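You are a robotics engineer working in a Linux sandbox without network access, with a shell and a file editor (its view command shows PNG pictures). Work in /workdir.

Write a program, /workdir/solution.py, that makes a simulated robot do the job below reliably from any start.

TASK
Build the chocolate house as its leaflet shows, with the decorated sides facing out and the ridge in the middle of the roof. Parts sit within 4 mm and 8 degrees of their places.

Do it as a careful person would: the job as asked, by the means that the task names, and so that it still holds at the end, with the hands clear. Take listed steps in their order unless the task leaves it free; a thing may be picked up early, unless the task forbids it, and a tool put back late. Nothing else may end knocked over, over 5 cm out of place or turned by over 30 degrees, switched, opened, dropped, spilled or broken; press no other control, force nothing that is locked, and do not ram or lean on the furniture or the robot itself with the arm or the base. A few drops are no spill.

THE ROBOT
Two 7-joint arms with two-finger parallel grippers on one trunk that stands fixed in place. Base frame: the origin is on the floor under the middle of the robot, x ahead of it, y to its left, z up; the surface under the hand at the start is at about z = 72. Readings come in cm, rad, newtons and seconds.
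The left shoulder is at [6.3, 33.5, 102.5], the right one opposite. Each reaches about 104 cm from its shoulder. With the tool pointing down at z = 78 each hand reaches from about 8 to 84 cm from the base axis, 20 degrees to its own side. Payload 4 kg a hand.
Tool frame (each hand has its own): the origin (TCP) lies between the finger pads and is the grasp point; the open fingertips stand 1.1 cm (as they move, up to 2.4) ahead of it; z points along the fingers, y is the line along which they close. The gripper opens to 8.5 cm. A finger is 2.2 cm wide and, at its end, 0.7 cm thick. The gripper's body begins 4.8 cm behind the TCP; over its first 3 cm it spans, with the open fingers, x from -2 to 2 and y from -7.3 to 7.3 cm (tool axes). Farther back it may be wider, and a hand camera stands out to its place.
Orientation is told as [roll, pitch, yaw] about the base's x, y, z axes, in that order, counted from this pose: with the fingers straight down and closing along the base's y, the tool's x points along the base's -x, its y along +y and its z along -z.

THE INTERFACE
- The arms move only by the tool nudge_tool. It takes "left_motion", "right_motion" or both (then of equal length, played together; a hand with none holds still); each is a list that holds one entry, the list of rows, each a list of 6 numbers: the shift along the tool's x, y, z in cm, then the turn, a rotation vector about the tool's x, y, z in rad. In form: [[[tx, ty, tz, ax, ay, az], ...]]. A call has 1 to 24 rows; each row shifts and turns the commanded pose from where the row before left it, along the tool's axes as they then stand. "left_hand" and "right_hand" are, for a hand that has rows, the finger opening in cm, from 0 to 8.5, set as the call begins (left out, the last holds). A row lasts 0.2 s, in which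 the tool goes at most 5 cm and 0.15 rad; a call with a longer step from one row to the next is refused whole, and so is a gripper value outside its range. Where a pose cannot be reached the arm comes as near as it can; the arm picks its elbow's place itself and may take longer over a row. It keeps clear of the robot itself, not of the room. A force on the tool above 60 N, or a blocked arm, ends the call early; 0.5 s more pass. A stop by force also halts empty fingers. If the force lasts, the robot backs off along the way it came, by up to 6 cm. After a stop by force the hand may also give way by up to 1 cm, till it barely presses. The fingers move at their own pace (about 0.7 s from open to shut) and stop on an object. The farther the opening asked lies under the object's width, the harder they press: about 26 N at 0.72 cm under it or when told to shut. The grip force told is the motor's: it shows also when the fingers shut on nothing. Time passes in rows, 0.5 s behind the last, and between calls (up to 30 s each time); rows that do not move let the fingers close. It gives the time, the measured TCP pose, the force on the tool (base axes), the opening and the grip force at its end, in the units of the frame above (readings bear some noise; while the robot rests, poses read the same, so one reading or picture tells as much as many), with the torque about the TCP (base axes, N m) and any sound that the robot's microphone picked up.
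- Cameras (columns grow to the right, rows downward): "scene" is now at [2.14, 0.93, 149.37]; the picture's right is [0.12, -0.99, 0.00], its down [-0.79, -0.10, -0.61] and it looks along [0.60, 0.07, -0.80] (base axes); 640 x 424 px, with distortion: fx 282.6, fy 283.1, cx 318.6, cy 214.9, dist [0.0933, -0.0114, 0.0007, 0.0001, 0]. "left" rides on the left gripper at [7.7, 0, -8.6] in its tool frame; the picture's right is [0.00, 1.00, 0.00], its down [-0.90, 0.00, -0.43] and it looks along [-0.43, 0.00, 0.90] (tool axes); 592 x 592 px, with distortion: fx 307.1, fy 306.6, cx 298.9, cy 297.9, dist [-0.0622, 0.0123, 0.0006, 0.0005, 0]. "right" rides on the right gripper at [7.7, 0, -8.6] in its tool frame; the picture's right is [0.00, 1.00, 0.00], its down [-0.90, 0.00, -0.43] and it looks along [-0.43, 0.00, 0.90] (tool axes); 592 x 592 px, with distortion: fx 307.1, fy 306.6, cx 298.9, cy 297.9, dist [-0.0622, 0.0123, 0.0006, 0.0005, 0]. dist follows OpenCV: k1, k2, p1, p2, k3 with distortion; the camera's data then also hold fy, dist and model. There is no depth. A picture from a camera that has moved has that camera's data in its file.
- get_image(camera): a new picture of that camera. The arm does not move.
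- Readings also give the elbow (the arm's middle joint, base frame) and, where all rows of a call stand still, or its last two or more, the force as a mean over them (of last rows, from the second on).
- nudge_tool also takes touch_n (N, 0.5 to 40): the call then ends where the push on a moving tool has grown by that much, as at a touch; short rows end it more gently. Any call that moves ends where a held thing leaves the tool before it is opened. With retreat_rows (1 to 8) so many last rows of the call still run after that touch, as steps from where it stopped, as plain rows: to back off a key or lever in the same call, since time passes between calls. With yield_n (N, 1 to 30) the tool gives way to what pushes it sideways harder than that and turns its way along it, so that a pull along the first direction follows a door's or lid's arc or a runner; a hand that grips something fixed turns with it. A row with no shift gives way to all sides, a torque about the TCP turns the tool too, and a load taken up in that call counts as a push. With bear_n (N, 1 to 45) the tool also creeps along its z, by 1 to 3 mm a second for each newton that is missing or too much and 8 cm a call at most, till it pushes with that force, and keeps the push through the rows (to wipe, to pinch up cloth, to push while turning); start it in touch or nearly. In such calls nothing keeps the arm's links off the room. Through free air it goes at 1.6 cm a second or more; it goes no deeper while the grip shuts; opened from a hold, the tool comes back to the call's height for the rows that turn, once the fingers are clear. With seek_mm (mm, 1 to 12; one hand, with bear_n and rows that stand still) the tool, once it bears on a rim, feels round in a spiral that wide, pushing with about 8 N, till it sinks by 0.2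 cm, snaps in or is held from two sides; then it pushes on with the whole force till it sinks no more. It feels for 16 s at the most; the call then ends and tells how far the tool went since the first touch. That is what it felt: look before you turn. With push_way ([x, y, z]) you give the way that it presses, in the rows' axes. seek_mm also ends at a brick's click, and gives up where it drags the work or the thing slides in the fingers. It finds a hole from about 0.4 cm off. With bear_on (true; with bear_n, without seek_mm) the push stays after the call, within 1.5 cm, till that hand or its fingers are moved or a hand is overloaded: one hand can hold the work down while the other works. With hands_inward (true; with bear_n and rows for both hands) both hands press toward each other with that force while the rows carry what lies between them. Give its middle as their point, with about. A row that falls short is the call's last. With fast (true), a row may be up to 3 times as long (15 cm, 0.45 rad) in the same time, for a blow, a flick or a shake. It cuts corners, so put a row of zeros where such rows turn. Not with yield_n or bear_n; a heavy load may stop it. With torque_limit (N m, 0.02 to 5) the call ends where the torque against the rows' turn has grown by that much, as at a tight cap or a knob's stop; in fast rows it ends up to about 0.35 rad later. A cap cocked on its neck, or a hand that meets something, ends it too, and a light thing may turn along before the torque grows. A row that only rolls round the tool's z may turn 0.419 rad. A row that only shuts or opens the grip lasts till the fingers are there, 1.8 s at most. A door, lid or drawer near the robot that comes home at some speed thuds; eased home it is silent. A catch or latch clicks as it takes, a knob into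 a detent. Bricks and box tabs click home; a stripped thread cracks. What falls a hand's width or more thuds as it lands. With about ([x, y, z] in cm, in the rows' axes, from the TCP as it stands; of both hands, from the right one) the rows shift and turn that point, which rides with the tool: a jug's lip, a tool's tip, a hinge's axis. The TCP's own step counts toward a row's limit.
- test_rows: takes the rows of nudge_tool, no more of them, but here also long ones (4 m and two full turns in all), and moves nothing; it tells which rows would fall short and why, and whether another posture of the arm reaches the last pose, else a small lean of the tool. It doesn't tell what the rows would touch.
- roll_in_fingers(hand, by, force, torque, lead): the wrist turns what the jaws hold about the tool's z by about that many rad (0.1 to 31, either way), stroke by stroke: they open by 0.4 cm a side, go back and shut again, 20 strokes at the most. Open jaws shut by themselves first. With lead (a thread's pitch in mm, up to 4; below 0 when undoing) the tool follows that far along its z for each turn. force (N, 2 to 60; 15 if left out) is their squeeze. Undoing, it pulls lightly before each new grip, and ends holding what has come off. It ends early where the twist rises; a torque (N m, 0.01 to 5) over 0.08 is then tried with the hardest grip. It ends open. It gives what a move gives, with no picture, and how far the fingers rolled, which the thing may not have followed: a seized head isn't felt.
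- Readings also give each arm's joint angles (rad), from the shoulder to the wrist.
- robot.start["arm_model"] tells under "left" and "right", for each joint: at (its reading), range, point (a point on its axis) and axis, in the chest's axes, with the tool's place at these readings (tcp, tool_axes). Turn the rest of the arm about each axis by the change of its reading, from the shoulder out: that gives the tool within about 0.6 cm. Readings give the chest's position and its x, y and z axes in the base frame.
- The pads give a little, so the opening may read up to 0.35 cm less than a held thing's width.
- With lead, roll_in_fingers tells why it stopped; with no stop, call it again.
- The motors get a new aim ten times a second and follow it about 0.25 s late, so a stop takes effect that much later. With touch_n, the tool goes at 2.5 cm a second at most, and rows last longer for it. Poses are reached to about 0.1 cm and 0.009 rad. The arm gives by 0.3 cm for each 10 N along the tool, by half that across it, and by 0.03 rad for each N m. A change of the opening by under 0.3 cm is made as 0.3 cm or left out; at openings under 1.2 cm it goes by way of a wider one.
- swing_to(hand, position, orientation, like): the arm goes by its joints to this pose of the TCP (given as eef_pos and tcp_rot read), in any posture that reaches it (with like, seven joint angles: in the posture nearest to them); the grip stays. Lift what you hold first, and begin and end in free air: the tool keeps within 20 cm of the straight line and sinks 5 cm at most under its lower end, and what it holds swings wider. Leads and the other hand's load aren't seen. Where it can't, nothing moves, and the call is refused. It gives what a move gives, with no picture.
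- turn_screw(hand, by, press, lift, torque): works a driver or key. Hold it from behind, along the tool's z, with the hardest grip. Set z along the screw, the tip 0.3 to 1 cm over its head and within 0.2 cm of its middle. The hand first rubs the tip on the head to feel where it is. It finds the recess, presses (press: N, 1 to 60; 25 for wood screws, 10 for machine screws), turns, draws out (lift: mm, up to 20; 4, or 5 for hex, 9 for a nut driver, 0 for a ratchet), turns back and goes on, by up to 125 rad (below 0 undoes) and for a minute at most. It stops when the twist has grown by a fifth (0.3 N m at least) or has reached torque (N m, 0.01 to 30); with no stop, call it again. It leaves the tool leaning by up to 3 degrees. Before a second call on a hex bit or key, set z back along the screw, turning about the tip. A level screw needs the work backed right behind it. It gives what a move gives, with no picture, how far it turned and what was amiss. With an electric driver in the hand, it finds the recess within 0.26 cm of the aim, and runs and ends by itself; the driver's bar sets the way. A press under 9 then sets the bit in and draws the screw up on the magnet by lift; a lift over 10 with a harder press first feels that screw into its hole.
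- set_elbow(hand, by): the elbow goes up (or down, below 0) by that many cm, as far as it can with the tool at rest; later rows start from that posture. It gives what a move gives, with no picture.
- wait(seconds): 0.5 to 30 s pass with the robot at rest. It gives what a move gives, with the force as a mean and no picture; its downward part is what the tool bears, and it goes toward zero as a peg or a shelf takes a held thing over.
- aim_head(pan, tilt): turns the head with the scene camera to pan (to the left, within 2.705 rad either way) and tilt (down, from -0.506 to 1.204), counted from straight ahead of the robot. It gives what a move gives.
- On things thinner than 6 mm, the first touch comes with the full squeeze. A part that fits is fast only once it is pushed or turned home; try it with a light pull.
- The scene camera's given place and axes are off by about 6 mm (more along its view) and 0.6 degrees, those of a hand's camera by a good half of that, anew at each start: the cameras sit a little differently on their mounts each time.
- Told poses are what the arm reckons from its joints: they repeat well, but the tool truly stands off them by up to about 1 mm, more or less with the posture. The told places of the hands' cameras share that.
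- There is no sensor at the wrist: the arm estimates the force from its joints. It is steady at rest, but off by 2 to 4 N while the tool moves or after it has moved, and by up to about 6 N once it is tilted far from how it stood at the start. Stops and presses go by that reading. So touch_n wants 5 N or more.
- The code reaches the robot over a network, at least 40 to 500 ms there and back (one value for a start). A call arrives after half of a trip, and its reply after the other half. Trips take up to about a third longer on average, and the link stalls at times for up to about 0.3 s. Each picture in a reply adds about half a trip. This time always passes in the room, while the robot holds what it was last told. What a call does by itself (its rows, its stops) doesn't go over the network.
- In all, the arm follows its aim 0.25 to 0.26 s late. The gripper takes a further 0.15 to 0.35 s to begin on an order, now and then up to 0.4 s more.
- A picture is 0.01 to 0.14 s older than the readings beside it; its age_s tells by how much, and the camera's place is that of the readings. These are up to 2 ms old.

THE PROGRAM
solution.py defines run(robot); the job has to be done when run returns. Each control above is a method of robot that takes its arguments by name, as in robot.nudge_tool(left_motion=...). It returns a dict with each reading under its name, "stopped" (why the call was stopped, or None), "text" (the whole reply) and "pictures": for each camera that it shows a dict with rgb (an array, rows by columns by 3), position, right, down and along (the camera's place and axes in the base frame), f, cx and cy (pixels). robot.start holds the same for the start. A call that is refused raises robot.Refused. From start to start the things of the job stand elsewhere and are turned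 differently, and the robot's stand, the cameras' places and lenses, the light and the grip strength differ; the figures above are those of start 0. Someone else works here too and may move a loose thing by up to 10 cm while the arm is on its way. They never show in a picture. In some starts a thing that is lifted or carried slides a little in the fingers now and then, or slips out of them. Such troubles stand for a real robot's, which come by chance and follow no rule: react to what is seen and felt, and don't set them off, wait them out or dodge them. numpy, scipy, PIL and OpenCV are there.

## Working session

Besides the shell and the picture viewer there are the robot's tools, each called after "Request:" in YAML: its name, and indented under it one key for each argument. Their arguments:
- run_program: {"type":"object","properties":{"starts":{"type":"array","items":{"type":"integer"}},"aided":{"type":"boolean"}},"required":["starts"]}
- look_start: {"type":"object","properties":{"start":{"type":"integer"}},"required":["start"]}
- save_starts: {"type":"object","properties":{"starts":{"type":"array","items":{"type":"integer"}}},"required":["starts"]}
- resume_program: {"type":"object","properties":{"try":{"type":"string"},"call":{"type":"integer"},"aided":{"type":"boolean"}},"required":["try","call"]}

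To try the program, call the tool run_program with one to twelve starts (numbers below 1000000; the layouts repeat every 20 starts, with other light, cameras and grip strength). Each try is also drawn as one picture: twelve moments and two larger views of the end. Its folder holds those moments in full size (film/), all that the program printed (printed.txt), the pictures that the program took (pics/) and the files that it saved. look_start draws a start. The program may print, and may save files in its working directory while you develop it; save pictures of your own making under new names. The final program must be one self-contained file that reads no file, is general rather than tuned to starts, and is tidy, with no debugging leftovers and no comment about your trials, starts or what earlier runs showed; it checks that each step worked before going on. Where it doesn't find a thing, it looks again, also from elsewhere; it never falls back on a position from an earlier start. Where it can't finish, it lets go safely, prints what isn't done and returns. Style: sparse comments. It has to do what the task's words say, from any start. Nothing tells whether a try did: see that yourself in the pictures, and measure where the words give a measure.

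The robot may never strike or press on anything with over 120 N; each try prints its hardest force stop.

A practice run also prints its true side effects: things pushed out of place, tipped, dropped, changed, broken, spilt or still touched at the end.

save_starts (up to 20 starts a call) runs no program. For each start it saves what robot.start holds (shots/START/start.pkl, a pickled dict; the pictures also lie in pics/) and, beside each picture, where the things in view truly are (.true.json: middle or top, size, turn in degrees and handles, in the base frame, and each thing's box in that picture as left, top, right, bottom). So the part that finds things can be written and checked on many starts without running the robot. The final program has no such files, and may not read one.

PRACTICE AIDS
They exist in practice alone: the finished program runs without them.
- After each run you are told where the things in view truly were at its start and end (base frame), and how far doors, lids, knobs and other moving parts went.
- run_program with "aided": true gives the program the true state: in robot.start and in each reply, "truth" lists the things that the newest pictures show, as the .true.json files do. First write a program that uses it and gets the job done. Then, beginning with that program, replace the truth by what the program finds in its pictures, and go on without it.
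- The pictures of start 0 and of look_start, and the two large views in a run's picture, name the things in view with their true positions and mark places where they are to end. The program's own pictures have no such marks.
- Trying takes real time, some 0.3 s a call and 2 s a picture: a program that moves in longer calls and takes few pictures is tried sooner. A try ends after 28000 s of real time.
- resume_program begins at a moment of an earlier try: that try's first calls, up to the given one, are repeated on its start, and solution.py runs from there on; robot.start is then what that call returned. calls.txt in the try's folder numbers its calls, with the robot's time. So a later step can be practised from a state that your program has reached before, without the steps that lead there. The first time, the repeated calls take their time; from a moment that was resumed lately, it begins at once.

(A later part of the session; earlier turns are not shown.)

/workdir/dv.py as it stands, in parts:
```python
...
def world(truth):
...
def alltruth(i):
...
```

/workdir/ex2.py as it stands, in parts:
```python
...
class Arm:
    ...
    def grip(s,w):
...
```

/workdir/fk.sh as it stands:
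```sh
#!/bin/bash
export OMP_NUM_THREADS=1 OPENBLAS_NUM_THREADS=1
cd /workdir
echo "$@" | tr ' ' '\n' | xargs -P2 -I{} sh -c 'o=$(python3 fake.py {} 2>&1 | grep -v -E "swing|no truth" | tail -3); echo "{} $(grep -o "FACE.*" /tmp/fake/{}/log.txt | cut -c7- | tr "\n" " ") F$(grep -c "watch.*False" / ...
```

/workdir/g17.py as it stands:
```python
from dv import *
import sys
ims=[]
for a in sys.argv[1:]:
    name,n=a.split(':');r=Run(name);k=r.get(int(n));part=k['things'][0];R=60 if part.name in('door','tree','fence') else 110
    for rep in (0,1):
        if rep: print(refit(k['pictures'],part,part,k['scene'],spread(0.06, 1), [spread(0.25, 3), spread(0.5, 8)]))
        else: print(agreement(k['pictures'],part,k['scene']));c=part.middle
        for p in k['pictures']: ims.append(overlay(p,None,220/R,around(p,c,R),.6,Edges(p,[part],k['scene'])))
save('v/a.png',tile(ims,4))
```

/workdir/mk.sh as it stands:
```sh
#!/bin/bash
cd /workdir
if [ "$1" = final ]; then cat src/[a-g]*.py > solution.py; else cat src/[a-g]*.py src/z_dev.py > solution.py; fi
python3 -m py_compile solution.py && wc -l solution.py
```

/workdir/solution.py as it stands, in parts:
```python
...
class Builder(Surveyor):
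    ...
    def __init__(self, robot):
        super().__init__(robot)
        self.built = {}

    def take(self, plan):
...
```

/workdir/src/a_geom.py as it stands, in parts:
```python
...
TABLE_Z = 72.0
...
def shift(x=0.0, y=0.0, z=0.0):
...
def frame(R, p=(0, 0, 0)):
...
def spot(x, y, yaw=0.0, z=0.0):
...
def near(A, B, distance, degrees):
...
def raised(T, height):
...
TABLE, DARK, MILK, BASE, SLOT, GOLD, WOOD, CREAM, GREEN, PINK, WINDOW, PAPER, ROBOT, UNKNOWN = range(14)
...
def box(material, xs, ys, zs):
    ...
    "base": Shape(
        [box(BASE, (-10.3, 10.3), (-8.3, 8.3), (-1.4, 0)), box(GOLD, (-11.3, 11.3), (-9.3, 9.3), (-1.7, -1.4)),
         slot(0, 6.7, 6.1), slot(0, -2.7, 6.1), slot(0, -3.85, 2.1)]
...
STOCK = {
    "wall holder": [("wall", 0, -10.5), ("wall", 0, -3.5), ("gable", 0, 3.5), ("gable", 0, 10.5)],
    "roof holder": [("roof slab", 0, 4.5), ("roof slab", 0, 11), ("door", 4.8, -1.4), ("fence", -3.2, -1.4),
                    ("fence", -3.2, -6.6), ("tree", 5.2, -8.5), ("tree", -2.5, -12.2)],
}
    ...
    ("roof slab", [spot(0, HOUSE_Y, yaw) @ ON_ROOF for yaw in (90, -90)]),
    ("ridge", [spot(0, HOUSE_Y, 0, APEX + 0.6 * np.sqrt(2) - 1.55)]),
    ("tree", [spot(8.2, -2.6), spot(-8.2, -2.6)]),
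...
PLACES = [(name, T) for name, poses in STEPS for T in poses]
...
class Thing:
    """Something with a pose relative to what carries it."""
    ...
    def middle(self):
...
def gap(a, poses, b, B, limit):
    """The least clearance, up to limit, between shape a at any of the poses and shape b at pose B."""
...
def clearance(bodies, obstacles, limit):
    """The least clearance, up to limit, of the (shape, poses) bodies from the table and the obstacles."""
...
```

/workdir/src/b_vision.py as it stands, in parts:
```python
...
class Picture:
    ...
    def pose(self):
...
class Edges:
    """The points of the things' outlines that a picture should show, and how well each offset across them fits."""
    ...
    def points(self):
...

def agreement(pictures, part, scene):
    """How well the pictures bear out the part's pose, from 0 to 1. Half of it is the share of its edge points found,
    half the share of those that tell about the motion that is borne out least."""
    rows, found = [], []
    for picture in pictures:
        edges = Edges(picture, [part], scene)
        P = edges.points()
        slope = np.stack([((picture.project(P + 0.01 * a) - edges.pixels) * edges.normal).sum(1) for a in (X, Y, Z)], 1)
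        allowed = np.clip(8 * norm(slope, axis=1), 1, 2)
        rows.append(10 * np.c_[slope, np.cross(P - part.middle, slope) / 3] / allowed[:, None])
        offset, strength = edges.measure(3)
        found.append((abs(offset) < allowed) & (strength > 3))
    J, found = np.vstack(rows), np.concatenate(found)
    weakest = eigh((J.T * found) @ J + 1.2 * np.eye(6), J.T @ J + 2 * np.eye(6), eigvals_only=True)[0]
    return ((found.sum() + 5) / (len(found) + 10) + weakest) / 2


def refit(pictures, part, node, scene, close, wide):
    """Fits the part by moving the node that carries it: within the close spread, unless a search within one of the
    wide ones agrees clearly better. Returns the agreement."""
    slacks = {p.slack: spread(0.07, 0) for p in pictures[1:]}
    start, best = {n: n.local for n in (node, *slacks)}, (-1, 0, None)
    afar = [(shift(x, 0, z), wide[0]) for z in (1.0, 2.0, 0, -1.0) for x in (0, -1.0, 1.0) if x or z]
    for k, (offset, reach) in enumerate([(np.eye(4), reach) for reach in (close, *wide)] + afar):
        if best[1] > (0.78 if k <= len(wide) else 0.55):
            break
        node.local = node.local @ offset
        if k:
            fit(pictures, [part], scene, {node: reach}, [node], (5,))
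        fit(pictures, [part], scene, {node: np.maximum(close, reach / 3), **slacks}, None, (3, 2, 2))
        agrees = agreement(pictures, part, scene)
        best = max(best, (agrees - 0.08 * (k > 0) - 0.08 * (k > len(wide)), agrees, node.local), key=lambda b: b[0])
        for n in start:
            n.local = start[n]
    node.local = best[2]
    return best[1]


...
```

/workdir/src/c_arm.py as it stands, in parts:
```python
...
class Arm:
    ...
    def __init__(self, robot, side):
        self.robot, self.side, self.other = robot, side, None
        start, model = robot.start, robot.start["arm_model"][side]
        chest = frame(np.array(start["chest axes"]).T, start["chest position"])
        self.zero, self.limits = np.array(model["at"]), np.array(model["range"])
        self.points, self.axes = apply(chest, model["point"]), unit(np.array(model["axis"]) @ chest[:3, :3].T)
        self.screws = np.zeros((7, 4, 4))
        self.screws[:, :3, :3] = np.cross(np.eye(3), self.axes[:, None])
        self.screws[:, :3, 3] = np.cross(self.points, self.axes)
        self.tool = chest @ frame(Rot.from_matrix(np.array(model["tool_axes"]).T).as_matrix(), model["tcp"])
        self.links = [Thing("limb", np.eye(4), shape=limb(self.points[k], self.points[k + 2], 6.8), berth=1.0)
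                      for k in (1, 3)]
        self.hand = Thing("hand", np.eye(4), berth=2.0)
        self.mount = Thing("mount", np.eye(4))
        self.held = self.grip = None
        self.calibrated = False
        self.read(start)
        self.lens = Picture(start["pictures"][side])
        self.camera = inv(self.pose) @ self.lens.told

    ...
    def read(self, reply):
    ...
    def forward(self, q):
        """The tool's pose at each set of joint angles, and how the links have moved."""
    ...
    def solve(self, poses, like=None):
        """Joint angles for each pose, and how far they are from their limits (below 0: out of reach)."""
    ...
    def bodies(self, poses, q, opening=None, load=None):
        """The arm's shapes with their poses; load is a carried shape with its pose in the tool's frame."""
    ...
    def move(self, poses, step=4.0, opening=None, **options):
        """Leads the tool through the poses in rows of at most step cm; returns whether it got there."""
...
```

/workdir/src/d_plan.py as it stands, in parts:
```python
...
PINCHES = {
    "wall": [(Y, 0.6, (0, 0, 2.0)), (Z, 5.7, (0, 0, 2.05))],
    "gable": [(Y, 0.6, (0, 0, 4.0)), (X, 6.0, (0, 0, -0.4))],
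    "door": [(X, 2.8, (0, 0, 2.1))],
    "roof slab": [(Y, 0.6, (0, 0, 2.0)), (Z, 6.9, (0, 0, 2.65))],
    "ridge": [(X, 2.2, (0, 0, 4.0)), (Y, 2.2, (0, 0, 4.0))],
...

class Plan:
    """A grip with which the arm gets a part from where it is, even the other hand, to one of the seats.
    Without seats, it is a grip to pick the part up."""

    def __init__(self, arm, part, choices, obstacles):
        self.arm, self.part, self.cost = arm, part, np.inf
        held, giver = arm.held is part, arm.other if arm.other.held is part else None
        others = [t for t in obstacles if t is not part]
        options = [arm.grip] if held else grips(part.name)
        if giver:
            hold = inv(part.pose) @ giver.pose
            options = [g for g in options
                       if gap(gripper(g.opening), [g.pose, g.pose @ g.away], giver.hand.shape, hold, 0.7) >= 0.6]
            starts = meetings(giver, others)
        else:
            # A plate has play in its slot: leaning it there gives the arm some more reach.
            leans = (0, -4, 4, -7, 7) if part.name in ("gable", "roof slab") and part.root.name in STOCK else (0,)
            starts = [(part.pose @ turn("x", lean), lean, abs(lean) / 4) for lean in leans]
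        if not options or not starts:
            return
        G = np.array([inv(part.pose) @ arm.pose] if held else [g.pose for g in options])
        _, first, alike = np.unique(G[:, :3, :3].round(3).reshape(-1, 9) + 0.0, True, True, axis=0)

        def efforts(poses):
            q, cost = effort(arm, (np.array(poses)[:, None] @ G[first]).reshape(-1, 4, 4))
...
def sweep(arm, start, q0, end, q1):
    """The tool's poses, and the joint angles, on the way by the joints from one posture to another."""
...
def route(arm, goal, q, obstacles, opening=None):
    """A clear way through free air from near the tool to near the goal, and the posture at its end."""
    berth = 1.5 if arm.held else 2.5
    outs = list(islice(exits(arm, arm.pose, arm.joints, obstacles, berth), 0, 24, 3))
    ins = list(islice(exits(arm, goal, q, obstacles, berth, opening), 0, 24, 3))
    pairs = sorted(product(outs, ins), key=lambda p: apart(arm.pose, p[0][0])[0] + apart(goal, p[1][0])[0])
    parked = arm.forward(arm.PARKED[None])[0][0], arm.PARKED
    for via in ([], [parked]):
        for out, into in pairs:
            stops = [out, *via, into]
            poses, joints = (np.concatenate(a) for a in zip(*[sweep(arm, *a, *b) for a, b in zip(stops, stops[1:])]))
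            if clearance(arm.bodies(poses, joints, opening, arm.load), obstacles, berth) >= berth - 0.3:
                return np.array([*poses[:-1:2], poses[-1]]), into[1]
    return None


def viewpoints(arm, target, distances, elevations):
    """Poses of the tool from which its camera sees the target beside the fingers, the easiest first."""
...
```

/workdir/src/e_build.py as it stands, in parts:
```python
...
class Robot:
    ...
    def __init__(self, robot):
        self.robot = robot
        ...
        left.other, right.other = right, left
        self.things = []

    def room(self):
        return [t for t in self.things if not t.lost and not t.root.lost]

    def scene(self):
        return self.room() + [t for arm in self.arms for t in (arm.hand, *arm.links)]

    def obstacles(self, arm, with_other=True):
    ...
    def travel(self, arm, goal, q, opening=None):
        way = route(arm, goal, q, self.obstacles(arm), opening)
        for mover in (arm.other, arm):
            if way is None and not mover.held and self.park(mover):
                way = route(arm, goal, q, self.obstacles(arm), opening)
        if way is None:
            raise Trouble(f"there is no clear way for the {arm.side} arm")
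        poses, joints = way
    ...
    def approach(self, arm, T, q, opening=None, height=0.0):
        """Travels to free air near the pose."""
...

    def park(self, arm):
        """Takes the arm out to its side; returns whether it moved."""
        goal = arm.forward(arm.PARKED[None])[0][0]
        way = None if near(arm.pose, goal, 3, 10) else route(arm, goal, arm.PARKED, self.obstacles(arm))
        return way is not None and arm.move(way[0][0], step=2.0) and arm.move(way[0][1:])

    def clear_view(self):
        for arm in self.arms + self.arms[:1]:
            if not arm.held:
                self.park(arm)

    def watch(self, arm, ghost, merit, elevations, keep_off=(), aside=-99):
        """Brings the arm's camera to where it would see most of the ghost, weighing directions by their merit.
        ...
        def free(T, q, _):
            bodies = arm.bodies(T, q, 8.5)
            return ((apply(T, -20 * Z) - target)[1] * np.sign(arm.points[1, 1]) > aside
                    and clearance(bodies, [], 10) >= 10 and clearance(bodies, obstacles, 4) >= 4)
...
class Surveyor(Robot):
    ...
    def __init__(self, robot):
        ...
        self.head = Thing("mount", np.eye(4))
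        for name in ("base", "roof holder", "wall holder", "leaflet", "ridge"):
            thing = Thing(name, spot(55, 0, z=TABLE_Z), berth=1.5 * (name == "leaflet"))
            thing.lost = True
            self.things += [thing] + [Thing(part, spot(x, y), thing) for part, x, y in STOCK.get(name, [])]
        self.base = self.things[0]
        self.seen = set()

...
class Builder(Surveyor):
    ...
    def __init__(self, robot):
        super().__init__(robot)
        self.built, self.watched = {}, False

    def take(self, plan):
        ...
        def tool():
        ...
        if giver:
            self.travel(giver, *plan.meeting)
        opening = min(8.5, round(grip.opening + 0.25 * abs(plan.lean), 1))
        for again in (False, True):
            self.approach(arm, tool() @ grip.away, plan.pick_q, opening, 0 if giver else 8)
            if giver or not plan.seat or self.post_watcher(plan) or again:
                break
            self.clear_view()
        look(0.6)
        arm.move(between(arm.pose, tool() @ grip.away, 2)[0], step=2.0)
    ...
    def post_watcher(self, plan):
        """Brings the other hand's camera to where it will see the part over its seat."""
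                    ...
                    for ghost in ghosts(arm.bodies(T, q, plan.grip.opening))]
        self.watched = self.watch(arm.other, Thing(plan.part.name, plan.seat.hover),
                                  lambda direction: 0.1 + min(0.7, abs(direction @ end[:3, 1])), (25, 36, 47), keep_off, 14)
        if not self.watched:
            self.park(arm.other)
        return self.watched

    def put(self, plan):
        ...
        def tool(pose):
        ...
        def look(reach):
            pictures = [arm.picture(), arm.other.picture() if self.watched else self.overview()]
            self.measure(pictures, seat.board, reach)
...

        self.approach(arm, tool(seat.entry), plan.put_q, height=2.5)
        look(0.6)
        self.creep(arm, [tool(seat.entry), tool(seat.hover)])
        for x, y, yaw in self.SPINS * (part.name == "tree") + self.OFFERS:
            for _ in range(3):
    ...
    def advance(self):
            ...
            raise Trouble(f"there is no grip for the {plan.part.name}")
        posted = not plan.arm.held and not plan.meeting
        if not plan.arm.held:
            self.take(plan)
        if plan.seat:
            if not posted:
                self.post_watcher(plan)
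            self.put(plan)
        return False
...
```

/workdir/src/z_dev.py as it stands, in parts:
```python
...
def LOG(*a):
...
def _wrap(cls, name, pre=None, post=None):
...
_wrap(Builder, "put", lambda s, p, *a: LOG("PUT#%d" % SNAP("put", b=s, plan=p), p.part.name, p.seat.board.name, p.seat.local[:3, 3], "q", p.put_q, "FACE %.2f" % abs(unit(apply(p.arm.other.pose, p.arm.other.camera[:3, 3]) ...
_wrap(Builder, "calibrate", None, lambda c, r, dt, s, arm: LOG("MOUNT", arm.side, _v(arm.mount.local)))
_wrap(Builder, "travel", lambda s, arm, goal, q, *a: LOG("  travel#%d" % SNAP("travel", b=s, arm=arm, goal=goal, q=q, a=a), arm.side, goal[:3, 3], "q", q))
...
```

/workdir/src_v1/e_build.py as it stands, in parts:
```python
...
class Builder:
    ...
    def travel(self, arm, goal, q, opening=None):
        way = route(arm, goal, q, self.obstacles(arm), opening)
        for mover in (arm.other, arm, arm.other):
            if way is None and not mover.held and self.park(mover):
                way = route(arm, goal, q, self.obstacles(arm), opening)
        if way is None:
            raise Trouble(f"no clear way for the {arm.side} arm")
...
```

```bash
cd /workdir && cat > ed.py <<'E'
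def sub(p,a,b):
    s=open(p).read();assert s.count(a)==1,(p,a[:50],s.count(a));open(p,'w').write(s.replace(a,b))
def between_(p,a,b,new):
    s=open(p).read();i=s.index(a);j=s.index(b,i);open(p,'w').write(s[:i]+new+s[j:])
g='src/a_geom.py';v='src/b_vision.py';c='src/c_arm.py';d='src/d_plan.py';e='src/e_build.py';z='src/z_dev.py'
E
python3 - <<'E'
from ed import *
sub(g,"(-1.4, 0)), box(GOLD, (-11.3, 11.3), (-9.3, 9.3), (-1.7, -1.4))","(-1.3, 0)), box(GOLD, (-11.3, 11.3), (-9.3, 9.3), (-1.6, -1.3))")
sub(g,"APEX + 0.6 * np.sqrt(2) - 1.55)","APEX + 0.6 * np.sqrt(2) - 1.5)")
sub(v,'''def agreement(pictures, part, scene):
    """How well the pictures bear out the part's pose, from 0 to 1. Half of it is the share of its edge points found,
    half the share of those that tell about the motion that is borne out least."""''','''def agreement(pictures, part, scene, expected):
    """How well the pictures bear out the part's pose, from 0 to 1. Half of it is the share of its edge points found,
    out of at least so many, half the share of those that tell about the motion that is borne out least."""''')
sub(v,"(len(found) + 10) + weakest) / 2","(max(len(found), expected) + 10) + weakest) / 2")
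sub(v,"        agrees = agreement(pictures, part, scene)\n","        agrees = agreement(pictures, part, scene, expected)\n")
sub(v,"    afar = [","    expected = 0.9 * sum(len(Edges(p, [part], scene).pixels) for p in pictures)\n    afar = [")
sub(d,'''        else:
            # A plate has play''','''        elif not held and covered(part, others):
            return
        else:
            # A plate has play''')
sub(d,'''class Plan:''','''def covered(part, things):
    """Whether something rests on the part."""
    lifted = [raised(part.pose, height) for height in (0.4, 0.8, 1.2)]
    return any(gap(part.shape, lifted, t.shape, t.pose, 0.1) < min(0, gap(part.shape, part.pose, t.shape, t.pose, 0.1)) - 0.15
               for t in things if t.name in PINCHES)


class Plan:''')
sub('ev.py',"73.7","73.6")
E
sed -i 's/agreement(k\[.pictures.\],part,k\[.scene.\])/agreement(k["pictures"],part,k["scene"],0)/' g17.py
python3 - <<'E'
from dv import *
b=Thing('base',spot(50,0,20,73.6))
for n in (2,4,5,7,8,12):
    W=[Thing(k,T,b) for k,T in PLACES[:n]];print(n,[(t.name,covered(t,[o for o in W if o is not t])) for t in W])
W=world(alltruth(0));print([covered(t,[o for o in W if o is not t]) for t in W if t.name in PINCHES])
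E
./mk.sh; ./fk.sh 14 15 16 4; for i in 15 16; do grep -E "TAKE|watch|PUT" /tmp/fake/$i/log.txt | cut -c1-110 | grep -B1 -A2 False; done
```

```text
2 [('wall', False), ('wall', False)]
4 [('wall', False), ('wall', False), ('gable', False), ('gable', False)]
5 [('wall', False), ('wall', False), ('gable', False), ('gable', False), ('door', False)]
7 [('wall', True), ('wall', True), ('gable', True), ('gable', True), ('door', False), ('roof slab', False), ('roof slab', False)]
8 [('wall', True), ('wall', True), ('gable', True), ('gable', True), ('door', False), ('roof slab', True), ('roof slab', True), ('ridge', False)]
12 [('wall', True), ('wall', True), ('gable', True), ('gable', True), ('door', False), ('roof slab', True), ('roof slab', True), ('ridge', False), ('tree', False), ('tree', False), ('fence', False), ('fence', False)]
[False, False, False, False, False, False, False, False, False, False, False, False]
1754 solution.py
15 .63 .77 .88 .64 .19 .50 .79 .81 .89 .89 .52 .24  F2 DEV built 12 calls 371 pics 134 sim 0s real 55s cpu 55s
14 .86 .77 .63 .50 .79 .96 .62 .73 .38 .11 .21 .66  F3 DEV built 12 calls 383 pics 134 sim 0s real 58s cpu 57s
4 .57 .70 .77 .77 .50 .55 .79 .64 .74 .57 .61 .76  F0 DEV built 12 calls 359 pics 134 sim 0s real 51s cpu 50s
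16 .88 .78 .61 .74 .79 .89 .64 .43 .41 .16 .69 .86  F5 DEV built 12 calls 392 pics 134 sim 0s real 90s cpu 89s
[325 0s] TAKE#0 fence right cost 2.5 lean 0  at [53.34 21.91 73.6 ] grip [ 0.   -0.19  2.67] [ 0.    0.14 -0.9
[331 0s]   watch 3.1s False [ 43.98  51.27 113.3 ]
[336 0s]   watch 3.1s False [ 43.98  51.27 113.3 ]
[342 0s] PUT#0 fence base [ 5.2 -6.9  0. ] q [ 0.27  1.11 -0.01  0.97 -0.15  1.05 -1.69] FACE 0.24
[366 0s]   watch 2.2s True [57.15 -8.79 99.29]
[142 0s] TAKE#0 door right cost 3.1 lean 0  at [46.69  8.64 73.6 ] grip [ 0.   -0.96  3.93] [ 0.    0.14 -0.99
[148 0s]   watch 0.6s False [26.21  4.1  97.03]
[158 0s]   watch 0.8s True [63.62 18.9  99.81]
[164 0s] PUT#0 door base [ 0.   -3.85  0.  ] q [ 0.31  0.96 -0.03  1.26 -0.03  1.05 -0.33] FACE 0.79
--
[287 0s] TAKE#0 tree right cost 2.0 lean 0  at [39.58  8.86 73.6 ] grip [0.26 0.   3.04] [-0.14  0.   -0.99] [
[292 0s]   watch 6.6s False [ 43.96  51.33 113.29]
[297 0s]   watch 6.5s False [ 43.96  51.33 113.29]
[303 0s] PUT#0 tree base [-8.2 -2.6  0. ] q [ 0.07  0.83 -0.09  1.63 -0.11  0.66  1.51] FACE 0.16
[323 0s] TAKE#0 fence left cost 1.2 lean 0  at [42.2  17.06 73.6 ] grip [0.   0.   2.68] [ 0.  0. -1.] [1. 0. 
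--
[347 0s] TAKE#0 fence right cost 2.2 lean 0  at [47.38 16.61 73.6 ] grip [0.   0.   2.68] [ 0.  0. -1.] [-1. -
[352 0s]   watch 12.8s False [ 43.96  51.33 113.29]
[357 0s]   watch 12.7s False [ 43.96  51.33 113.29]
[363 0s] PUT#0 fence base [-5.2 -6.9  0. ] q [ 0.24  0.92 -0.01  1.4   0.01  0.82 -0.27] FACE 0.86
[386 0s]   watch 2.5s True [ 57.49 -19.75  99.29]
```

```bash
cd /workdir && python3 - <<'E'
from ed import *
sub(e,'''        for again in (False, True):
            self.approach(arm, tool() @ grip.away, plan.pick_q, opening, 0 if giver else 8)
            if giver or not plan.seat or self.post_watcher(plan) or again:
                break
            self.clear_view()
''','''        self.approach(arm, tool() @ grip.away, plan.pick_q, opening, 0 if giver else 8)
        if plan.seat and not giver:
            self.post_watcher(plan)
''')
sub(e,'''        self.watched = self.watch(''','''        plan.watched = self.watch(''')
sub(e,'''        if not self.watched:
            self.park(arm.other)
        return self.watched
''','''        if not plan.watched:
            self.park(arm.other)
''')
sub(e,"if self.watched else","if plan.watched else")
sub(e,"        self.built, self.watched = {}, False\n","        self.built = {}\n")
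sub(e,'''        posted = not plan.arm.held and not plan.meeting
''','')
sub(e,'''            if not posted:
                self.post_watcher(plan)
''','')
sub(e,'''plan.put_q, height=2.5)
''','''plan.put_q, height=2.5)
        if not plan.watched:
            self.post_watcher(plan)
''')
sub(d,"self.arm, self.part, self.cost = arm, part, np.inf","self.arm, self.part, self.cost, self.watched = arm, part, np.inf, False")
sub(z,'''_wrap(Builder, "calibrate"''','''_wrap(Builder, "post_watcher", None, lambda c, r, dt, s, p: LOG("POSTED", p.watched))
_wrap(Builder, "calibrate"''')
E
./mk.sh; ./fk.sh 14 15 16 19; for i in 14 15 16 19; do grep -E "POSTED" /tmp/fake/$i/log.txt | awk '{printf substr($4,1,1)}'; echo; done
```

```text
1751 solution.py
14 .86 .77 .63 .50 .79 .96 .62 .49 .49 .49 .49 .49 .49 .49 .49 .49 .49 .49 .49  F1 [242] trouble in build: there is no clear way for the right arm
Not finished: there is no clear way for the right arm. Not in place: ridge, tree, tree, fence, fence.
DEV built 7 calls 250 pics 88 sim 0s real 31s cpu 31s
15 .63 .77 .88 .64 .19 .50 .79 .81 .89 .89 .52 .24  F1 DEV built 12 calls 367 pics 134 sim 0s real 55s cpu 54s
16 .88 .78 .61 .74 .41 .41 .41 .41 .41 .41 .41 .41 .41 .41 .41 .41  F1 [162] trouble in build: there is no clear way for the right arm
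Not finished: there is no clear way for the right arm. Not in place: door, roof slab, roof slab, ridge, tree, tree, fence, fence.
DEV built 4 calls 171 pics 58 sim 0s real 25s cpu 25s
19 .89 .89 .67 .67 .90 .95 .53 .56 .28 .29 .51 .52  F0 DEV built 12 calls 358 pics 134 sim 0s real 48s cpu 48s
TTTTTTTF
TTTTTTTTTTTFT
TTTTF
TTTTTTTTTTTT
```

```bash
cd /workdir && python3 - <<'E'
from ed import *
between_(d,'''    parked = arm.forward(arm.PARKED[None])[0][0], arm.PARKED
''','''def viewpoints''','''    stops = np.array([shift(x, y * arm.outward, z) @ arm.pose for y in (15, 30, 0) for z in (0, 12) for x in (0, -12, 12)])
    detours = [[(T, joints)] for T, joints, margin in zip(stops, *arm.solve(stops, arm.joints)) if margin > 0.05]
    for via, count in [([], 64), ([(arm.parked, arm.PARKED)], 24)] + [(via, 3) for via in detours]:
        for out, into in pairs[:count]:
            stops = [out, *via, into]
            poses, joints = (np.concatenate(a) for a in zip(*[sweep(arm, *a, *b) for a, b in zip(stops, stops[1:])]))
            if clearance(arm.bodies(poses, joints, opening, arm.load), obstacles, berth) >= berth - 0.3:
                return np.array([*poses[:-1:2], poses[-1]]), into[1]
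    return None


''')
sub(c,'''        self.hand = Thing("hand"''','''        self.outward, self.parked = np.sign(self.points[1, 1]), self.forward(self.PARKED[None])[0][0]
        self.hand = Thing("hand"''')
sub(d,"np.sign(arm.points[1, 1])","arm.outward")
sub(e,"np.sign(arm.points[1, 1])","arm.outward")
between_(e,'''        for mover in (arm.other, arm):''','''        if way is None:
            raise''','''        for mover in (arm.other, arm, arm.other):
            if way is None and self.park(mover):
                way = route(arm, goal, q, self.obstacles(arm), opening)
''')
between_(e,'''    def park(self, arm):''','''    def clear_view''','''    def park(self, arm):
        """Takes the arm out to its side, with a part no farther than the table goes; returns whether it moved."""
        goal, q = arm.parked, arm.PARKED
        if arm.held:
            goal = frame(arm.pose[:3, :3], (self.base.middle[0] - 8, self.base.middle[1] + 18 * arm.outward, TABLE_Z + 22))
            q = arm.solve(goal, arm.joints)[0][0]
        way = None if near(arm.pose, goal, 3, 10) else route(arm, goal, q, self.obstacles(arm))
        return way is not None and arm.move(way[0][0], step=2.0) and arm.move(way[0][1:])

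''')
sub(e,'''        self.things = []
''','''        self.things = []
        for name in ("base", "roof holder", "wall holder", "leaflet", "ridge"):
            thing = Thing(name, spot(55, 0, z=TABLE_Z), berth=1.5 * (name == "leaflet"))
            thing.lost = True
            self.things += [thing] + [Thing(part, spot(x, y), thing) for part, x, y in STOCK.get(name, [])]
        self.base = self.things[0]
''')
sub(e,'''        for name in ("base", "roof holder", "wall holder", "leaflet", "ridge"):
            thing = Thing(name, spot(55, 0, z=TABLE_Z), berth=1.5 * (name == "leaflet"))
            thing.lost = True
            self.things += [thing] + [Thing(part, spot(x, y), thing) for part, x, y in STOCK.get(name, [])]
        self.base = self.things[0]
        self.seen''','''        self.seen''')
sub(e,'''            self.travel(giver, *plan.meeting)
''','''            self.travel(giver, *plan.meeting)
        elif (part.middle - arm.other.pose[:3, 3])[1] * arm.outward < 12:
            self.park(arm.other)
''')
E
./mk.sh; ./fk.sh 14 15 16 19; for i in 14 15 16 19; do grep -E "POSTED" /tmp/fake/$i/log.txt | awk '{printf substr($4,1,1)}'; echo; done
```

```text
1758 solution.py
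14 .86 .77 .63 .50 .79 .96 .62 .73 .38 .11 .21 .66  F1 DEV built 12 calls 365 pics 134 sim 0s real 52s cpu 52s
15 .63 .77 .88 .64 .19 .50 .79 .81 .89 .89 .52 .24  F1 DEV built 12 calls 367 pics 134 sim 0s real 54s cpu 54s
19 .89 .89 .67 .67 .90 .95 .53 .56 .28 .29 .51 .52  F0 DEV built 12 calls 360 pics 134 sim 0s real 41s cpu 41s
16 .88 .78 .61 .74 .79 .89 .64 .43 .41 .16 .69 .86  F2 DEV built 12 calls 366 pics 134 sim 0s real 62s cpu 62s
TTTTTTTTTFTTT
TTTTTTTTTTTFT
TTTTTTTTTFTTFT
TTTTTTTTTTTT
```

Request:
run_program:
  starts: [12,13,14,15,16,17,18,19]
  aided: true

```text
start 12: the program ran to its end; ended at 786 s after 358 calls; force stops 0; side effects: none; picture: runs/009_start12/film.png
truly, at the start (base frame, cm): chocolate house base middle [60.2, 3.8, 72.8], turned -103.0 degrees; chocolate gable middle [65.1, -18.4, 78.0], turned -77.0 degrees; chocolate gable middle [58.2, -20.0, 78.0], turned -77.0 degrees; chocolate wall middle [51.4, -21.6, 75.6], turned -77.0 degrees; chocolate wall middle [44.6, -23.2, 75.6], turned -77.0 degrees; chocolate door middle [53.1, 23.6, 75.3], turned -83.0 degrees; chocolate tree middle [46.1, 22.2, 76.4], turned -83.0 degrees; chocolate tree middle [41.4, 29.4, 76.4], turned -83.0 degrees; chocolate fence middle [52.1, 31.5, 74.7], turned -83.0 degrees; chocolate fence middle [46.9, 30.8, 74.7], turned -83.0 degrees; chocolate roof slab middle [65.0, 29.9, 76.2], turned -83.0 degrees; chocolate roof slab middle [58.6, 29.1, 76.2], turned -83.0 degrees; chocolate ridge middle [43.7, 4.3, 74.2], turned 7.0 degrees; roof holder middle [53.9, 28.5, 72.8], turned -83.0 degrees; wall holder middle [54.8, -20.8, 72.8], turned -77.0 degrees; chocolate house leaflet middle [87.1, 26.1, 85.3], turned -88.0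 degrees
truly, at the end (base frame, cm): chocolate house base middle [60.2, 3.8, 72.8], turned -103.0 degrees; chocolate gable middle [66.8, 2.3, 78.0], turned 77.0 degrees; chocolate gable middle [57.6, 4.4, 78.0], turned -103.0 degrees; chocolate wall middle [61.2, -0.7, 75.6], turned -13.0 degrees; chocolate door middle [56.5, 4.6, 75.3], turned -103.0 degrees; chocolate tree middle [55.9, -3.6, 76.4], turned -103.0 degrees; chocolate tree middle [59.5, 12.4, 76.4], turned -13.0 degrees; chocolate fence middle [52.4, 0.3, 74.7], turned -103.0 degrees; chocolate fence middle [54.7, 10.4, 74.7], turned -103.0 degrees; chocolate roof slab middle [61.7, 0.8, 80.7], turned -13.0 degrees; chocolate roof slab middle [62.8, 5.9, 80.7], turned 167.0 degrees; chocolate ridge middle [62.2, 3.4, 84.8], turned 77.0 degrees; wide stock bag middle [52.0, 61.0, 76.0], turned 86.0 degrees; roof holder middle [53.9, 28.5, 72.8], turned -83.0 degrees
DEV built 12 calls 358 pics 134 sim 786s real 956s cpu 111s

start 13: the program ran to its end; ended at 765 s after 369 calls; force stops 0; side effects: none; picture: runs/009_start13/film.png
truly, at the start (base frame, cm): chocolate house base middle [51.5, -3.1, 72.8], turned -89.0 degrees; chocolate gable middle [67.3, -34.9, 78.0], turned -107.0 degrees; chocolate gable middle [60.6, -32.9, 78.0], turned -107.0 degrees; chocolate wall middle [53.9, -30.9, 75.6], turned -107.0 degrees; chocolate wall middle [47.2, -28.9, 75.6], turned -107.0 degrees; chocolate door middle [49.2, 15.7, 75.3], turned -76.0 degrees; chocolate tree middle [42.4, 13.5, 76.4], turned -76.0 degrees; chocolate tree middle [36.9, 20.1, 76.4], turned -76.0 degrees; chocolate fence middle [47.2, 23.4, 74.7], turned -76.0 degrees; chocolate fence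 middle [42.2, 22.1, 74.7], turned -76.0 degrees; chocolate roof slab middle [60.3, 23.5, 76.2], turned -76.0 degrees; chocolate roof slab middle [54.0, 21.9, 76.2], turned -76.0 degrees; chocolate ridge middle [38.0, -0.4, 74.2], turned 176.0 degrees; wall holder middle [57.3, -31.9, 72.8], turned -107.0 degrees; roof holder middle [49.4, 20.7, 72.8], turned -76.0 degrees; chocolate house leaflet middle [77.1, 19.8, 85.3], turned -89.0 degrees
truly, at the end (base frame, cm): chocolate house base middle [51.5, -3.1, 72.8], turned -89.0 degrees; chocolate gable middle [48.8, -3.1, 78.0], turned -89.0 degrees; chocolate wall middle [53.5, -7.2, 75.6], turned 1.0 degrees; chocolate door middle [47.7, -3.1, 75.3], turned -89.0 degrees; chocolate tree middle [49.0, -11.3, 76.4], turned -89.0 degrees; chocolate tree middle [48.8, 5.1, 76.4], turned 1.0 degrees; chocolate fence middle [44.5, 2.0, 74.7], turned -89.0 degrees; chocolate fence middle [44.6, -8.3, 74.7], turned -89.0 degrees; chocolate roof slab middle [53.6, -5.6, 80.7], turned 1.0 degrees; chocolate roof slab middle [53.4, -0.4, 80.7], turned -179.0 degrees; chocolate ridge middle [53.6, -3.0, 84.8], turned 91.0 degrees; wide stock bag middle [47.0, 51.0, 76.0], turned 86.0 degrees; green tea sachet middle [45.6, 66.9, 72.3], turned 111.0 degrees; tub lid middle [42.1, 75.5, 77.4], turned 127.0 degrees; wall holder middle [57.3, -31.9, 72.8], turned -107.0 degrees; food tub middle [42.1, 75.5, 74.6], turned 127.0 degrees
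DEV built 12 calls 369 pics 134 sim 765s real 984s cpu 112s

start 14: the program ran to its end; ended at 881 s after 448 calls; force stops 0; side effects: none; picture: runs/009_start14/film.png
truly, at the start (base frame, cm): chocolate house base middle [58.4, -5.9, 72.8], turned 115.0 degrees; chocolate gable middle [72.8, -29.7, 78.0], turned -73.0 degrees; chocolate gable middle [66.1, -31.8, 78.0], turned -73.0 degrees; chocolate wall middle [59.5, -33.9, 75.6], turned -73.0 degrees; chocolate wall middle [52.8, -36.0, 75.6], turned -73.0 degrees; chocolate door middle [57.5, 14.4, 75.3], turned -86.0 degrees; chocolate tree middle [50.4, 13.5, 76.4], turned -86.0 degrees; chocolate tree middle [46.2, 20.9, 76.4], turned -86.0 degrees; chocolate fence middle [56.9, 22.3, 74.7], turned -86.0 degrees; chocolate fence middle [51.8, 22.0, 74.7], turned -86.0 degrees; chocolate roof slab middle [69.8, 20.0, 76.2], turned -86.0 degrees; chocolate roof slab middle [63.3, 19.6, 76.2], turned -86.0 degrees; chocolate ridge middle [40.5, -2.2, 74.2], turned 4.0 degrees; roof holder middle [58.6, 19.2, 72.8], turned -86.0 degrees; wide stock bag middle [52.0, 51.0, 76.0], turned 86.0 degrees; chocolate house leaflet middle [87.2, 14.9, 85.3], turned -92.0 degrees
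truly, at the end (base frame, cm): chocolate house base middle [58.9, -5.5, 72.8], turned 115.0 degrees; chocolate gable middle [61.4, -4.4, 78.0], turned 115.0 degrees; chocolate gable middle [52.9, -8.4, 78.0], turned -65.0 degrees; chocolate wall middle [58.9, -10.2, 75.6], turned 26.0 degrees; chocolate wall middle [55.3, -2.6, 75.6], turned -154.0 degrees; chocolate door middle [62.4, -3.9, 75.3], turned 116.0 degrees; chocolate tree middle [64.8, -11.8, 76.4], turned -65.0 degrees; chocolate tree middle [57.8, 3.0, 76.4], turned 115.0 degrees; chocolate fence middle [67.4, -7.2, 74.7], turned -64.0 degrees; chocolate fence middle [63.0, 2.2, 74.7], turned -65.0 degrees; chocolate roof slab middle [58.3, -8.7, 80.7], turned 25.0 degrees; chocolate roof slab middle [56.0, -4.1, 80.7], turned -155.0 degrees; chocolate ridge middle [57.2, -6.4, 84.8], turned -65.0 degrees; wide stock bag middle [52.0, 51.0, 76.0], turned 86.0 degrees; green tea sachet middle [50.5, 66.9, 72.3], turned 111.0 degrees; tub lid middle [47.0, 75.5, 77.4], turned 127.0 degrees
[164] slid door [ 0.06  0.03 -0.04] [ 0.1 -3.4  0.1]
[164] trouble in put: the door has slid in the fingers
[205] slid door [ 0.18  0.05 -0.15] [ 0.2 -3.5  0.1]
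[205] trouble in put: the door has slid in the fingers
DEV built 12 calls 447 pics 169 sim 881s real 1176s cpu 149s

start 15: the program ran to its end; ended at 930 s after 434 calls; force stops 0; side effects: none; picture: runs/009_start15/film.png
truly, at the start (base frame, cm): chocolate house base middle [62.5, -4.3, 72.8], turned 5.0 degrees; chocolate gable middle [80.3, -29.0, 78.0], turned -89.0 degrees; chocolate gable middle [73.3, -29.1, 78.0], turned -89.0 degrees; chocolate wall middle [66.3, -29.2, 75.6], turned -89.0 degrees; chocolate wall middle [59.3, -29.4, 75.6], turned -89.0 degrees; chocolate door middle [59.9, 14.9, 75.3], turned -80.0 degrees; chocolate tree middle [53.0, 13.3, 76.4], turned -80.0 degrees; chocolate tree middle [48.0, 20.2, 76.4], turned -80.0 degrees; chocolate fence middle [58.5, 22.8, 74.7], turned -80.0 degrees; chocolate fence middle [53.3, 21.9, 74.7], turned -80.0 degrees; chocolate roof slab middle [71.5, 21.9, 76.2], turned -80.0 degrees; chocolate roof slab middle [65.1, 20.7, 76.2], turned -80.0 degrees; chocolate ridge middle [44.0, -20.3, 74.2], turned -178.0 degrees; roof holder middle [60.4, 19.9, 72.8], turned -80.0 degrees; wall holder middle [69.8, -29.2, 72.8], turned -89.0 degrees; wide stock bag middle [57.0, 51.0, 76.0], turned 86.0 degrees
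truly, at the end (base frame, cm): chocolate house base middle [62.5, -4.3, 72.8], turned 5.0 degrees; chocolate gable middle [62.7, -7.0, 78.0], turned 5.0 degrees; chocolate gable middle [62.0, 2.3, 78.0], turned -175.0 degrees; chocolate wall middle [66.6, -2.0, 75.6], turned 94.0 degrees; chocolate wall middle [58.2, -2.6, 75.6], turned -85.0 degrees; chocolate tree middle [70.9, -6.3, 76.4], turned 95.0 degrees; chocolate tree middle [54.5, -7.6, 76.4], turned 95.0 degrees; chocolate fence middle [57.9, -11.6, 74.7], turned -175.0 degrees; chocolate fence middle [68.2, -10.8, 74.7], turned 5.0 degrees; chocolate roof slab middle [64.9, -2.1, 80.7], turned 95.0 degrees; chocolate roof slab middle [59.8, -2.5, 80.7], turned -85.0 degrees; chocolate ridge middle [62.3, -2.3, 84.8], turned -175.0 degrees; wide stock bag middle [57.0, 51.0, 76.0], turned 86.0 degrees; tub lid middle [52.1, 75.5, 77.4], turned 127.0 degrees; green tea sachet middle [55.6, 66.9, 72.3], turned 111.0 degrees; food tub middle [52.1, 75.5, 74.6], turned 127.0 degrees
[101] slid gable [-0.02 -0.01  0.51] [ 1.  -0.2  0.7]
[129] slid gable [ 0.07  0.01 -0.07] [ 3.  -0.   1.5]
[132] slid gable [-0.05  0.02  0.14] [-3.1  0.1 -1.5]
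[135] slid gable [ 0.03 -0.01 -0.02] [ 3.1 -0.5  1.5]
[140] slid gable [-0.    0.    0.02] [-3.1  0.3 -1.5]
[143] slid gable [ 0.02 -0.02 -0.17] [ 3.2 -1.3  1.7]
[146] slid gable [-0.03  0.02  0.22] [-3.3  1.5 -1.8]
[171] slid door [0.23 0.09 0.21] [-0.3 -2.5 -0.1]
[171] trouble in put: the door has slid in the fingers
[187] trouble in check_seated: the door does not sit right
DEV built 12 calls 434 pics 162 sim 930s real 1228s cpu 148s

start 16: the program ran to its end; ended at 474 s after 191 calls; force stops 0; side effects: none; picture: runs/009_start16/film.png
truly, at the start (base frame, cm): chocolate house base middle [54.0, -13.7, 72.8], turned 89.0 degrees; chocolate gable middle [65.0, -37.4, 78.0], turned -88.0 degrees; chocolate gable middle [58.0, -37.6, 78.0], turned -88.0 degrees; chocolate wall middle [51.0, -37.9, 75.6], turned -88.0 degrees; chocolate wall middle [44.0, -38.1, 75.6], turned -88.0 degrees; chocolate door middle [46.7, 8.6, 75.3], turned -95.0 degrees; chocolate tree middle [39.6, 8.9, 76.4], turned -95.0 degrees; chocolate tree middle [36.6, 16.9, 76.4], turned -95.0 degrees; chocolate fence middle [47.4, 16.6, 74.7], turned -95.0 degrees; chocolate fence middle [42.2, 17.1, 74.7], turned -95.0 degrees; chocolate roof slab middle [59.7, 12.3, 76.2], turned -95.0 degrees; chocolate roof slab middle [53.3, 12.9, 76.2], turned -95.0 degrees; chocolate ridge middle [38.4, -4.9, 74.2], turned 5.0 degrees; roof holder middle [48.5, 13.3, 72.8], turned -95.0 degrees; wall holder middle [54.5, -37.7, 72.8], turned -88.0 degrees; chocolate house leaflet middle [81.6, 11.9, 85.3], turned -96.0 degrees
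truly, at the end (base frame, cm): chocolate house base middle [54.0, -13.8, 72.8], turned 89.0 degrees; chocolate gable middle [47.2, -13.7, 78.0], turned -91.0 degrees; chocolate gable middle [56.7, -13.8, 78.0], turned 89.0 degrees; chocolate wall middle [52.0, -9.5, 75.6], turned 179.0 degrees; chocolate wall middle [52.0, -17.9, 75.6], turned -1.0 degrees; chocolate door middle [56.2, -6.6, 74.0], turned -168.0 degrees; chocolate tree middle [39.6, 8.9, 76.4], turned -95.0 degrees; chocolate tree middle [36.6, 16.9, 76.4], turned -95.0 degrees; chocolate fence middle [47.4, 16.6, 74.7], turned -95.0 degrees; chocolate fence middle [42.2, 17.1, 74.7], turned -95.0 degrees; chocolate roof slab middle [59.7, 12.3, 76.2], turned -95.0 degrees; chocolate roof slab middle [53.3, 12.9, 76.2], turned -95.0 degrees; chocolate ridge middle [38.4, -4.9, 74.2], turned 5.0 degrees; wide stock bag middle [47.0, 46.0, 76.0], turned 86.0 degrees; tub lid middle [42.0, 70.5, 77.4], turned 127.0 degrees; green tea sachet middle [45.5, 61.9, 72.3], turned 111.0 degrees
[159] trouble in travel: the door slipped out of the fingers
[180] trouble in advance: there is no grip for the door
[180] trouble in advance: there is no grip for the door
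[180] trouble in advance: there is no grip for the door
[182] trouble in advance: there is no grip for the door
[182] trouble in advance: there is no grip for the door
[182] trouble in advance: there is no grip for the door
[184] trouble in advance: there is no grip for the door
[184] trouble in advance: there is no grip for the door
[184] trouble in advance: there is no grip for the door
[186] trouble in advance: there is no grip for the door
[186] trouble in build: there is no grip for the door
Not finished: there is no grip for the door. Not in place: door, roof slab, roof slab, ridge, tree, tree, fence, fence.
DEV built 4 calls 191 pics 63 sim 474s real 787s cpu 244s

start 17: the program ran to its end; ended at 877 s after 491 calls; force stops 0; side effects: none; picture: runs/009_start17/film.png
truly, at the start (base frame, cm): chocolate house base middle [50.7, -2.8, 72.8], turned -99.0 degrees; chocolate gable middle [63.1, -29.3, 78.0], turned -98.0 degrees; chocolate gable middle [56.1, -28.3, 78.0], turned -98.0 degrees; chocolate wall middle [49.2, -27.3, 75.6], turned -98.0 degrees; chocolate wall middle [42.3, -26.3, 75.6], turned -98.0 degrees; chocolate door middle [42.5, 20.5, 75.3], turned -109.0 degrees; chocolate tree middle [35.7, 22.4, 76.4], turned -109.0 degrees; chocolate tree middle [34.7, 30.9, 76.4], turned -109.0 degrees; chocolate fence middle [45.1, 28.1, 74.7], turned -109.0 degrees; chocolate fence middle [40.2, 29.8, 74.7], turned -109.0 degrees; chocolate roof slab middle [56.0, 20.9, 76.2], turned -109.0 degrees; chocolate roof slab middle [49.9, 23.0, 76.2], turned -109.0 degrees; chocolate ridge middle [34.1, 0.4, 74.2], turned 3.0 degrees; roof holder middle [45.4, 24.6, 72.8], turned -109.0 degrees; wall holder middle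 [52.7, -27.8, 72.8], turned -98.0 degrees; chocolate house leaflet middle [76.4, 21.9, 85.3], turned -81.0 degrees
truly, at the end (base frame, cm): chocolate house base middle [50.7, -2.7, 72.8], turned -99.0 degrees; chocolate gable middle [57.3, -3.8, 78.0], turned 81.0 degrees; chocolate gable middle [48.0, -2.3, 78.0], turned -99.0 degrees; chocolate wall middle [52.0, -7.2, 75.6], turned -9.0 degrees; chocolate door middle [46.9, -2.1, 75.3], turned -99.0 degrees; chocolate tree middle [49.5, 5.8, 76.4], turned -10.0 degrees; chocolate tree middle [46.8, -10.4, 76.4], turned 172.0 degrees; chocolate fence middle [44.8, 3.5, 74.7], turned -99.0 degrees; chocolate fence middle [43.0, -6.7, 74.7], turned 81.0 degrees; chocolate roof slab middle [53.1, -0.5, 80.7], turned 171.0 degrees; chocolate roof slab middle [52.3, -5.6, 80.7], turned -9.0 degrees; chocolate ridge middle [52.7, -3.0, 84.8], turned 81.0 degrees; wide stock bag middle [42.0, 56.0, 76.0], turned 86.0 degrees; roof holder middle [45.4, 24.6, 72.8], turned -109.0 degrees; green tea sachet middle [40.6, 71.9, 72.3], turned 111.0 degrees; wall holder middle [52.7, -27.8, 72.8], turned -98.0 degrees
[395] trouble in put: the tree does not go in
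DEV built 12 calls 491 pics 200 sim 877s real 1267s cpu 166s

start 18: the program ran to its end; ended at 690 s after 362 calls; force stops 0; side effects: none; picture: runs/009_start18/film.png
truly, at the start (base frame, cm): chocolate house base middle [48.8, 0.1, 72.8], turned -77.0 degrees; chocolate gable middle [59.6, -29.3, 78.0], turned -95.0 degrees; chocolate gable middle [52.6, -28.7, 78.0], turned -95.0 degrees; chocolate wall middle [45.6, -28.1, 75.6], turned -95.0 degrees; chocolate wall middle [38.7, -27.5, 75.6], turned -95.0 degrees; chocolate door middle [43.0, 20.1, 75.3], turned -95.0 degrees; chocolate tree middle [35.8, 20.4, 76.4], turned -95.0 degrees; chocolate tree middle [32.9, 28.4, 76.4], turned -95.0 degrees; chocolate fence middle [43.7, 28.1, 74.7], turned -95.0 degrees; chocolate fence middle [38.5, 28.5, 74.7], turned -95.0 degrees; chocolate roof slab middle [56.0, 23.7, 76.2], turned -95.0 degrees; chocolate roof slab middle [49.5, 24.3, 76.2], turned -95.0 degrees; chocolate ridge middle [32.0, -4.8, 74.2], turned -1.0 degrees; wall holder middle [49.1, -28.4, 72.8], turned -95.0 degrees; roof holder middle [44.8, 24.7, 72.8], turned -95.0 degrees; chocolate house leaflet middle [77.8, 21.5, 85.3], turned -82.0 degrees
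truly, at the end (base frame, cm): chocolate house base middle [48.8, 0.1, 72.8], turned -77.0 degrees; chocolate gable middle [55.4, 1.7, 78.0], turned 103.0 degrees; chocolate gable middle [46.2, -0.5, 78.0], turned -77.0 degrees; chocolate wall middle [51.7, -3.5, 75.6], turned 13.0 degrees; chocolate door middle [45.1, -0.7, 75.3], turned -78.0 degrees; chocolate tree middle [48.1, -8.5, 76.4], turned -167.0 degrees; chocolate tree middle [44.5, 7.5, 76.4], turned 13.0 degrees; chocolate fence middle [43.3, -6.5, 74.7], turned 103.0 degrees; chocolate fence middle [41.0, 3.6, 74.7], turned 103.0 degrees; chocolate roof slab middle [50.3, 3.1, 80.7], turned -167.0 degrees; chocolate roof slab middle [51.4, -1.9, 80.7], turned 13.0 degrees; chocolate ridge middle [50.8, 0.6, 84.8], turned -77.0 degrees; wide stock bag middle [42.0, 56.0, 76.0], turned 86.0 degrees; wall holder middle [49.1, -28.4, 72.8], turned -95.0 degrees; roof holder middle [44.8, 24.8, 72.8], turned -96.0 degrees; green tea sachet middle [40.5, 71.9, 72.3], turned 111.0 degrees
[204] slid roof slab [ 0.22 -0.02  0.24] [-1.4 -0.4 -0.1]
DEV built 12 calls 362 pics 134 sim 690s real 886s cpu 108s

start 19: the program ran to its end; ended at 744 s after 364 calls; force stops 0; side effects: none; picture: runs/009_start19/film.png
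truly, at the start (base frame, cm): chocolate house base middle [48.2, -8.2, 72.8], turned -99.0 degrees; chocolate gable middle [64.1, -30.3, 78.0], turned -79.0 degrees; chocolate gable middle [57.2, -31.6, 78.0], turned -79.0 degrees; chocolate wall middle [50.3, -32.9, 75.6], turned -79.0 degrees; chocolate wall middle [43.5, -34.2, 75.6], turned -79.0 degrees; chocolate door middle [44.6, 16.2, 75.3], turned -95.0 degrees; chocolate tree middle [37.5, 16.4, 76.4], turned -95.0 degrees; chocolate tree middle [34.4, 24.3, 76.4], turned -95.0 degrees; chocolate fence middle [45.2, 24.1, 74.7], turned -95.0 degrees; chocolate fence middle [40.1, 24.6, 74.7], turned -95.0 degrees; chocolate roof slab middle [57.6, 19.9, 76.2], turned -95.0 degrees; chocolate roof slab middle [51.1, 20.4, 76.2], turned -95.0 degrees; chocolate ridge middle [32.2, -12.0, 74.2], turned -13.0 degrees; wall holder middle [53.8, -32.3, 72.8], turned -79.0 degrees; roof holder middle [46.4, 20.8, 72.8], turned -95.0 degrees; chocolate house leaflet middle [78.6, 13.4, 85.3], turned -81.0 degrees
truly, at the end (base frame, cm): chocolate house base middle [48.3, -8.2, 72.8], turned -99.0 degrees; chocolate gable middle [45.6, -7.8, 78.0], turned -99.0 degrees; chocolate gable middle [54.9, -9.2, 78.0], turned 81.0 degrees; chocolate wall middle [49.6, -12.6, 75.6], turned -9.0 degrees; chocolate door middle [44.5, -7.6, 75.3], turned -99.0 degrees; chocolate tree middle [44.4, -15.9, 76.4], turned -99.0 degrees; chocolate tree middle [46.9, 0.3, 76.4], turned -9.0 degrees; chocolate fence middle [42.3, -2.0, 74.7], turned 81.0 degrees; chocolate fence middle [40.6, -12.3, 74.7], turned 81.0 degrees; chocolate roof slab middle [50.6, -5.9, 80.7], turned 171.0 degrees; chocolate roof slab middle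 [49.9, -11.1, 80.7], turned -9.0 degrees; chocolate ridge middle [50.2, -8.5, 84.8], turned 81.0 degrees; wide stock bag middle [42.0, 51.0, 76.0], turned 86.0 degrees; green tea sachet middle [40.5, 66.9, 72.3], turned 111.0 degrees; tub lid middle [37.0, 75.5, 77.4], turned 127.0 degrees; wall holder middle [53.7, -32.3, 72.8], turned -79.0 degrees
[75] slid wall [0.14 0.02 0.54] [-0.1  0.7 -0.4]
DEV built 12 calls 364 pics 134 sim 744s real 978s cpu 113s
```

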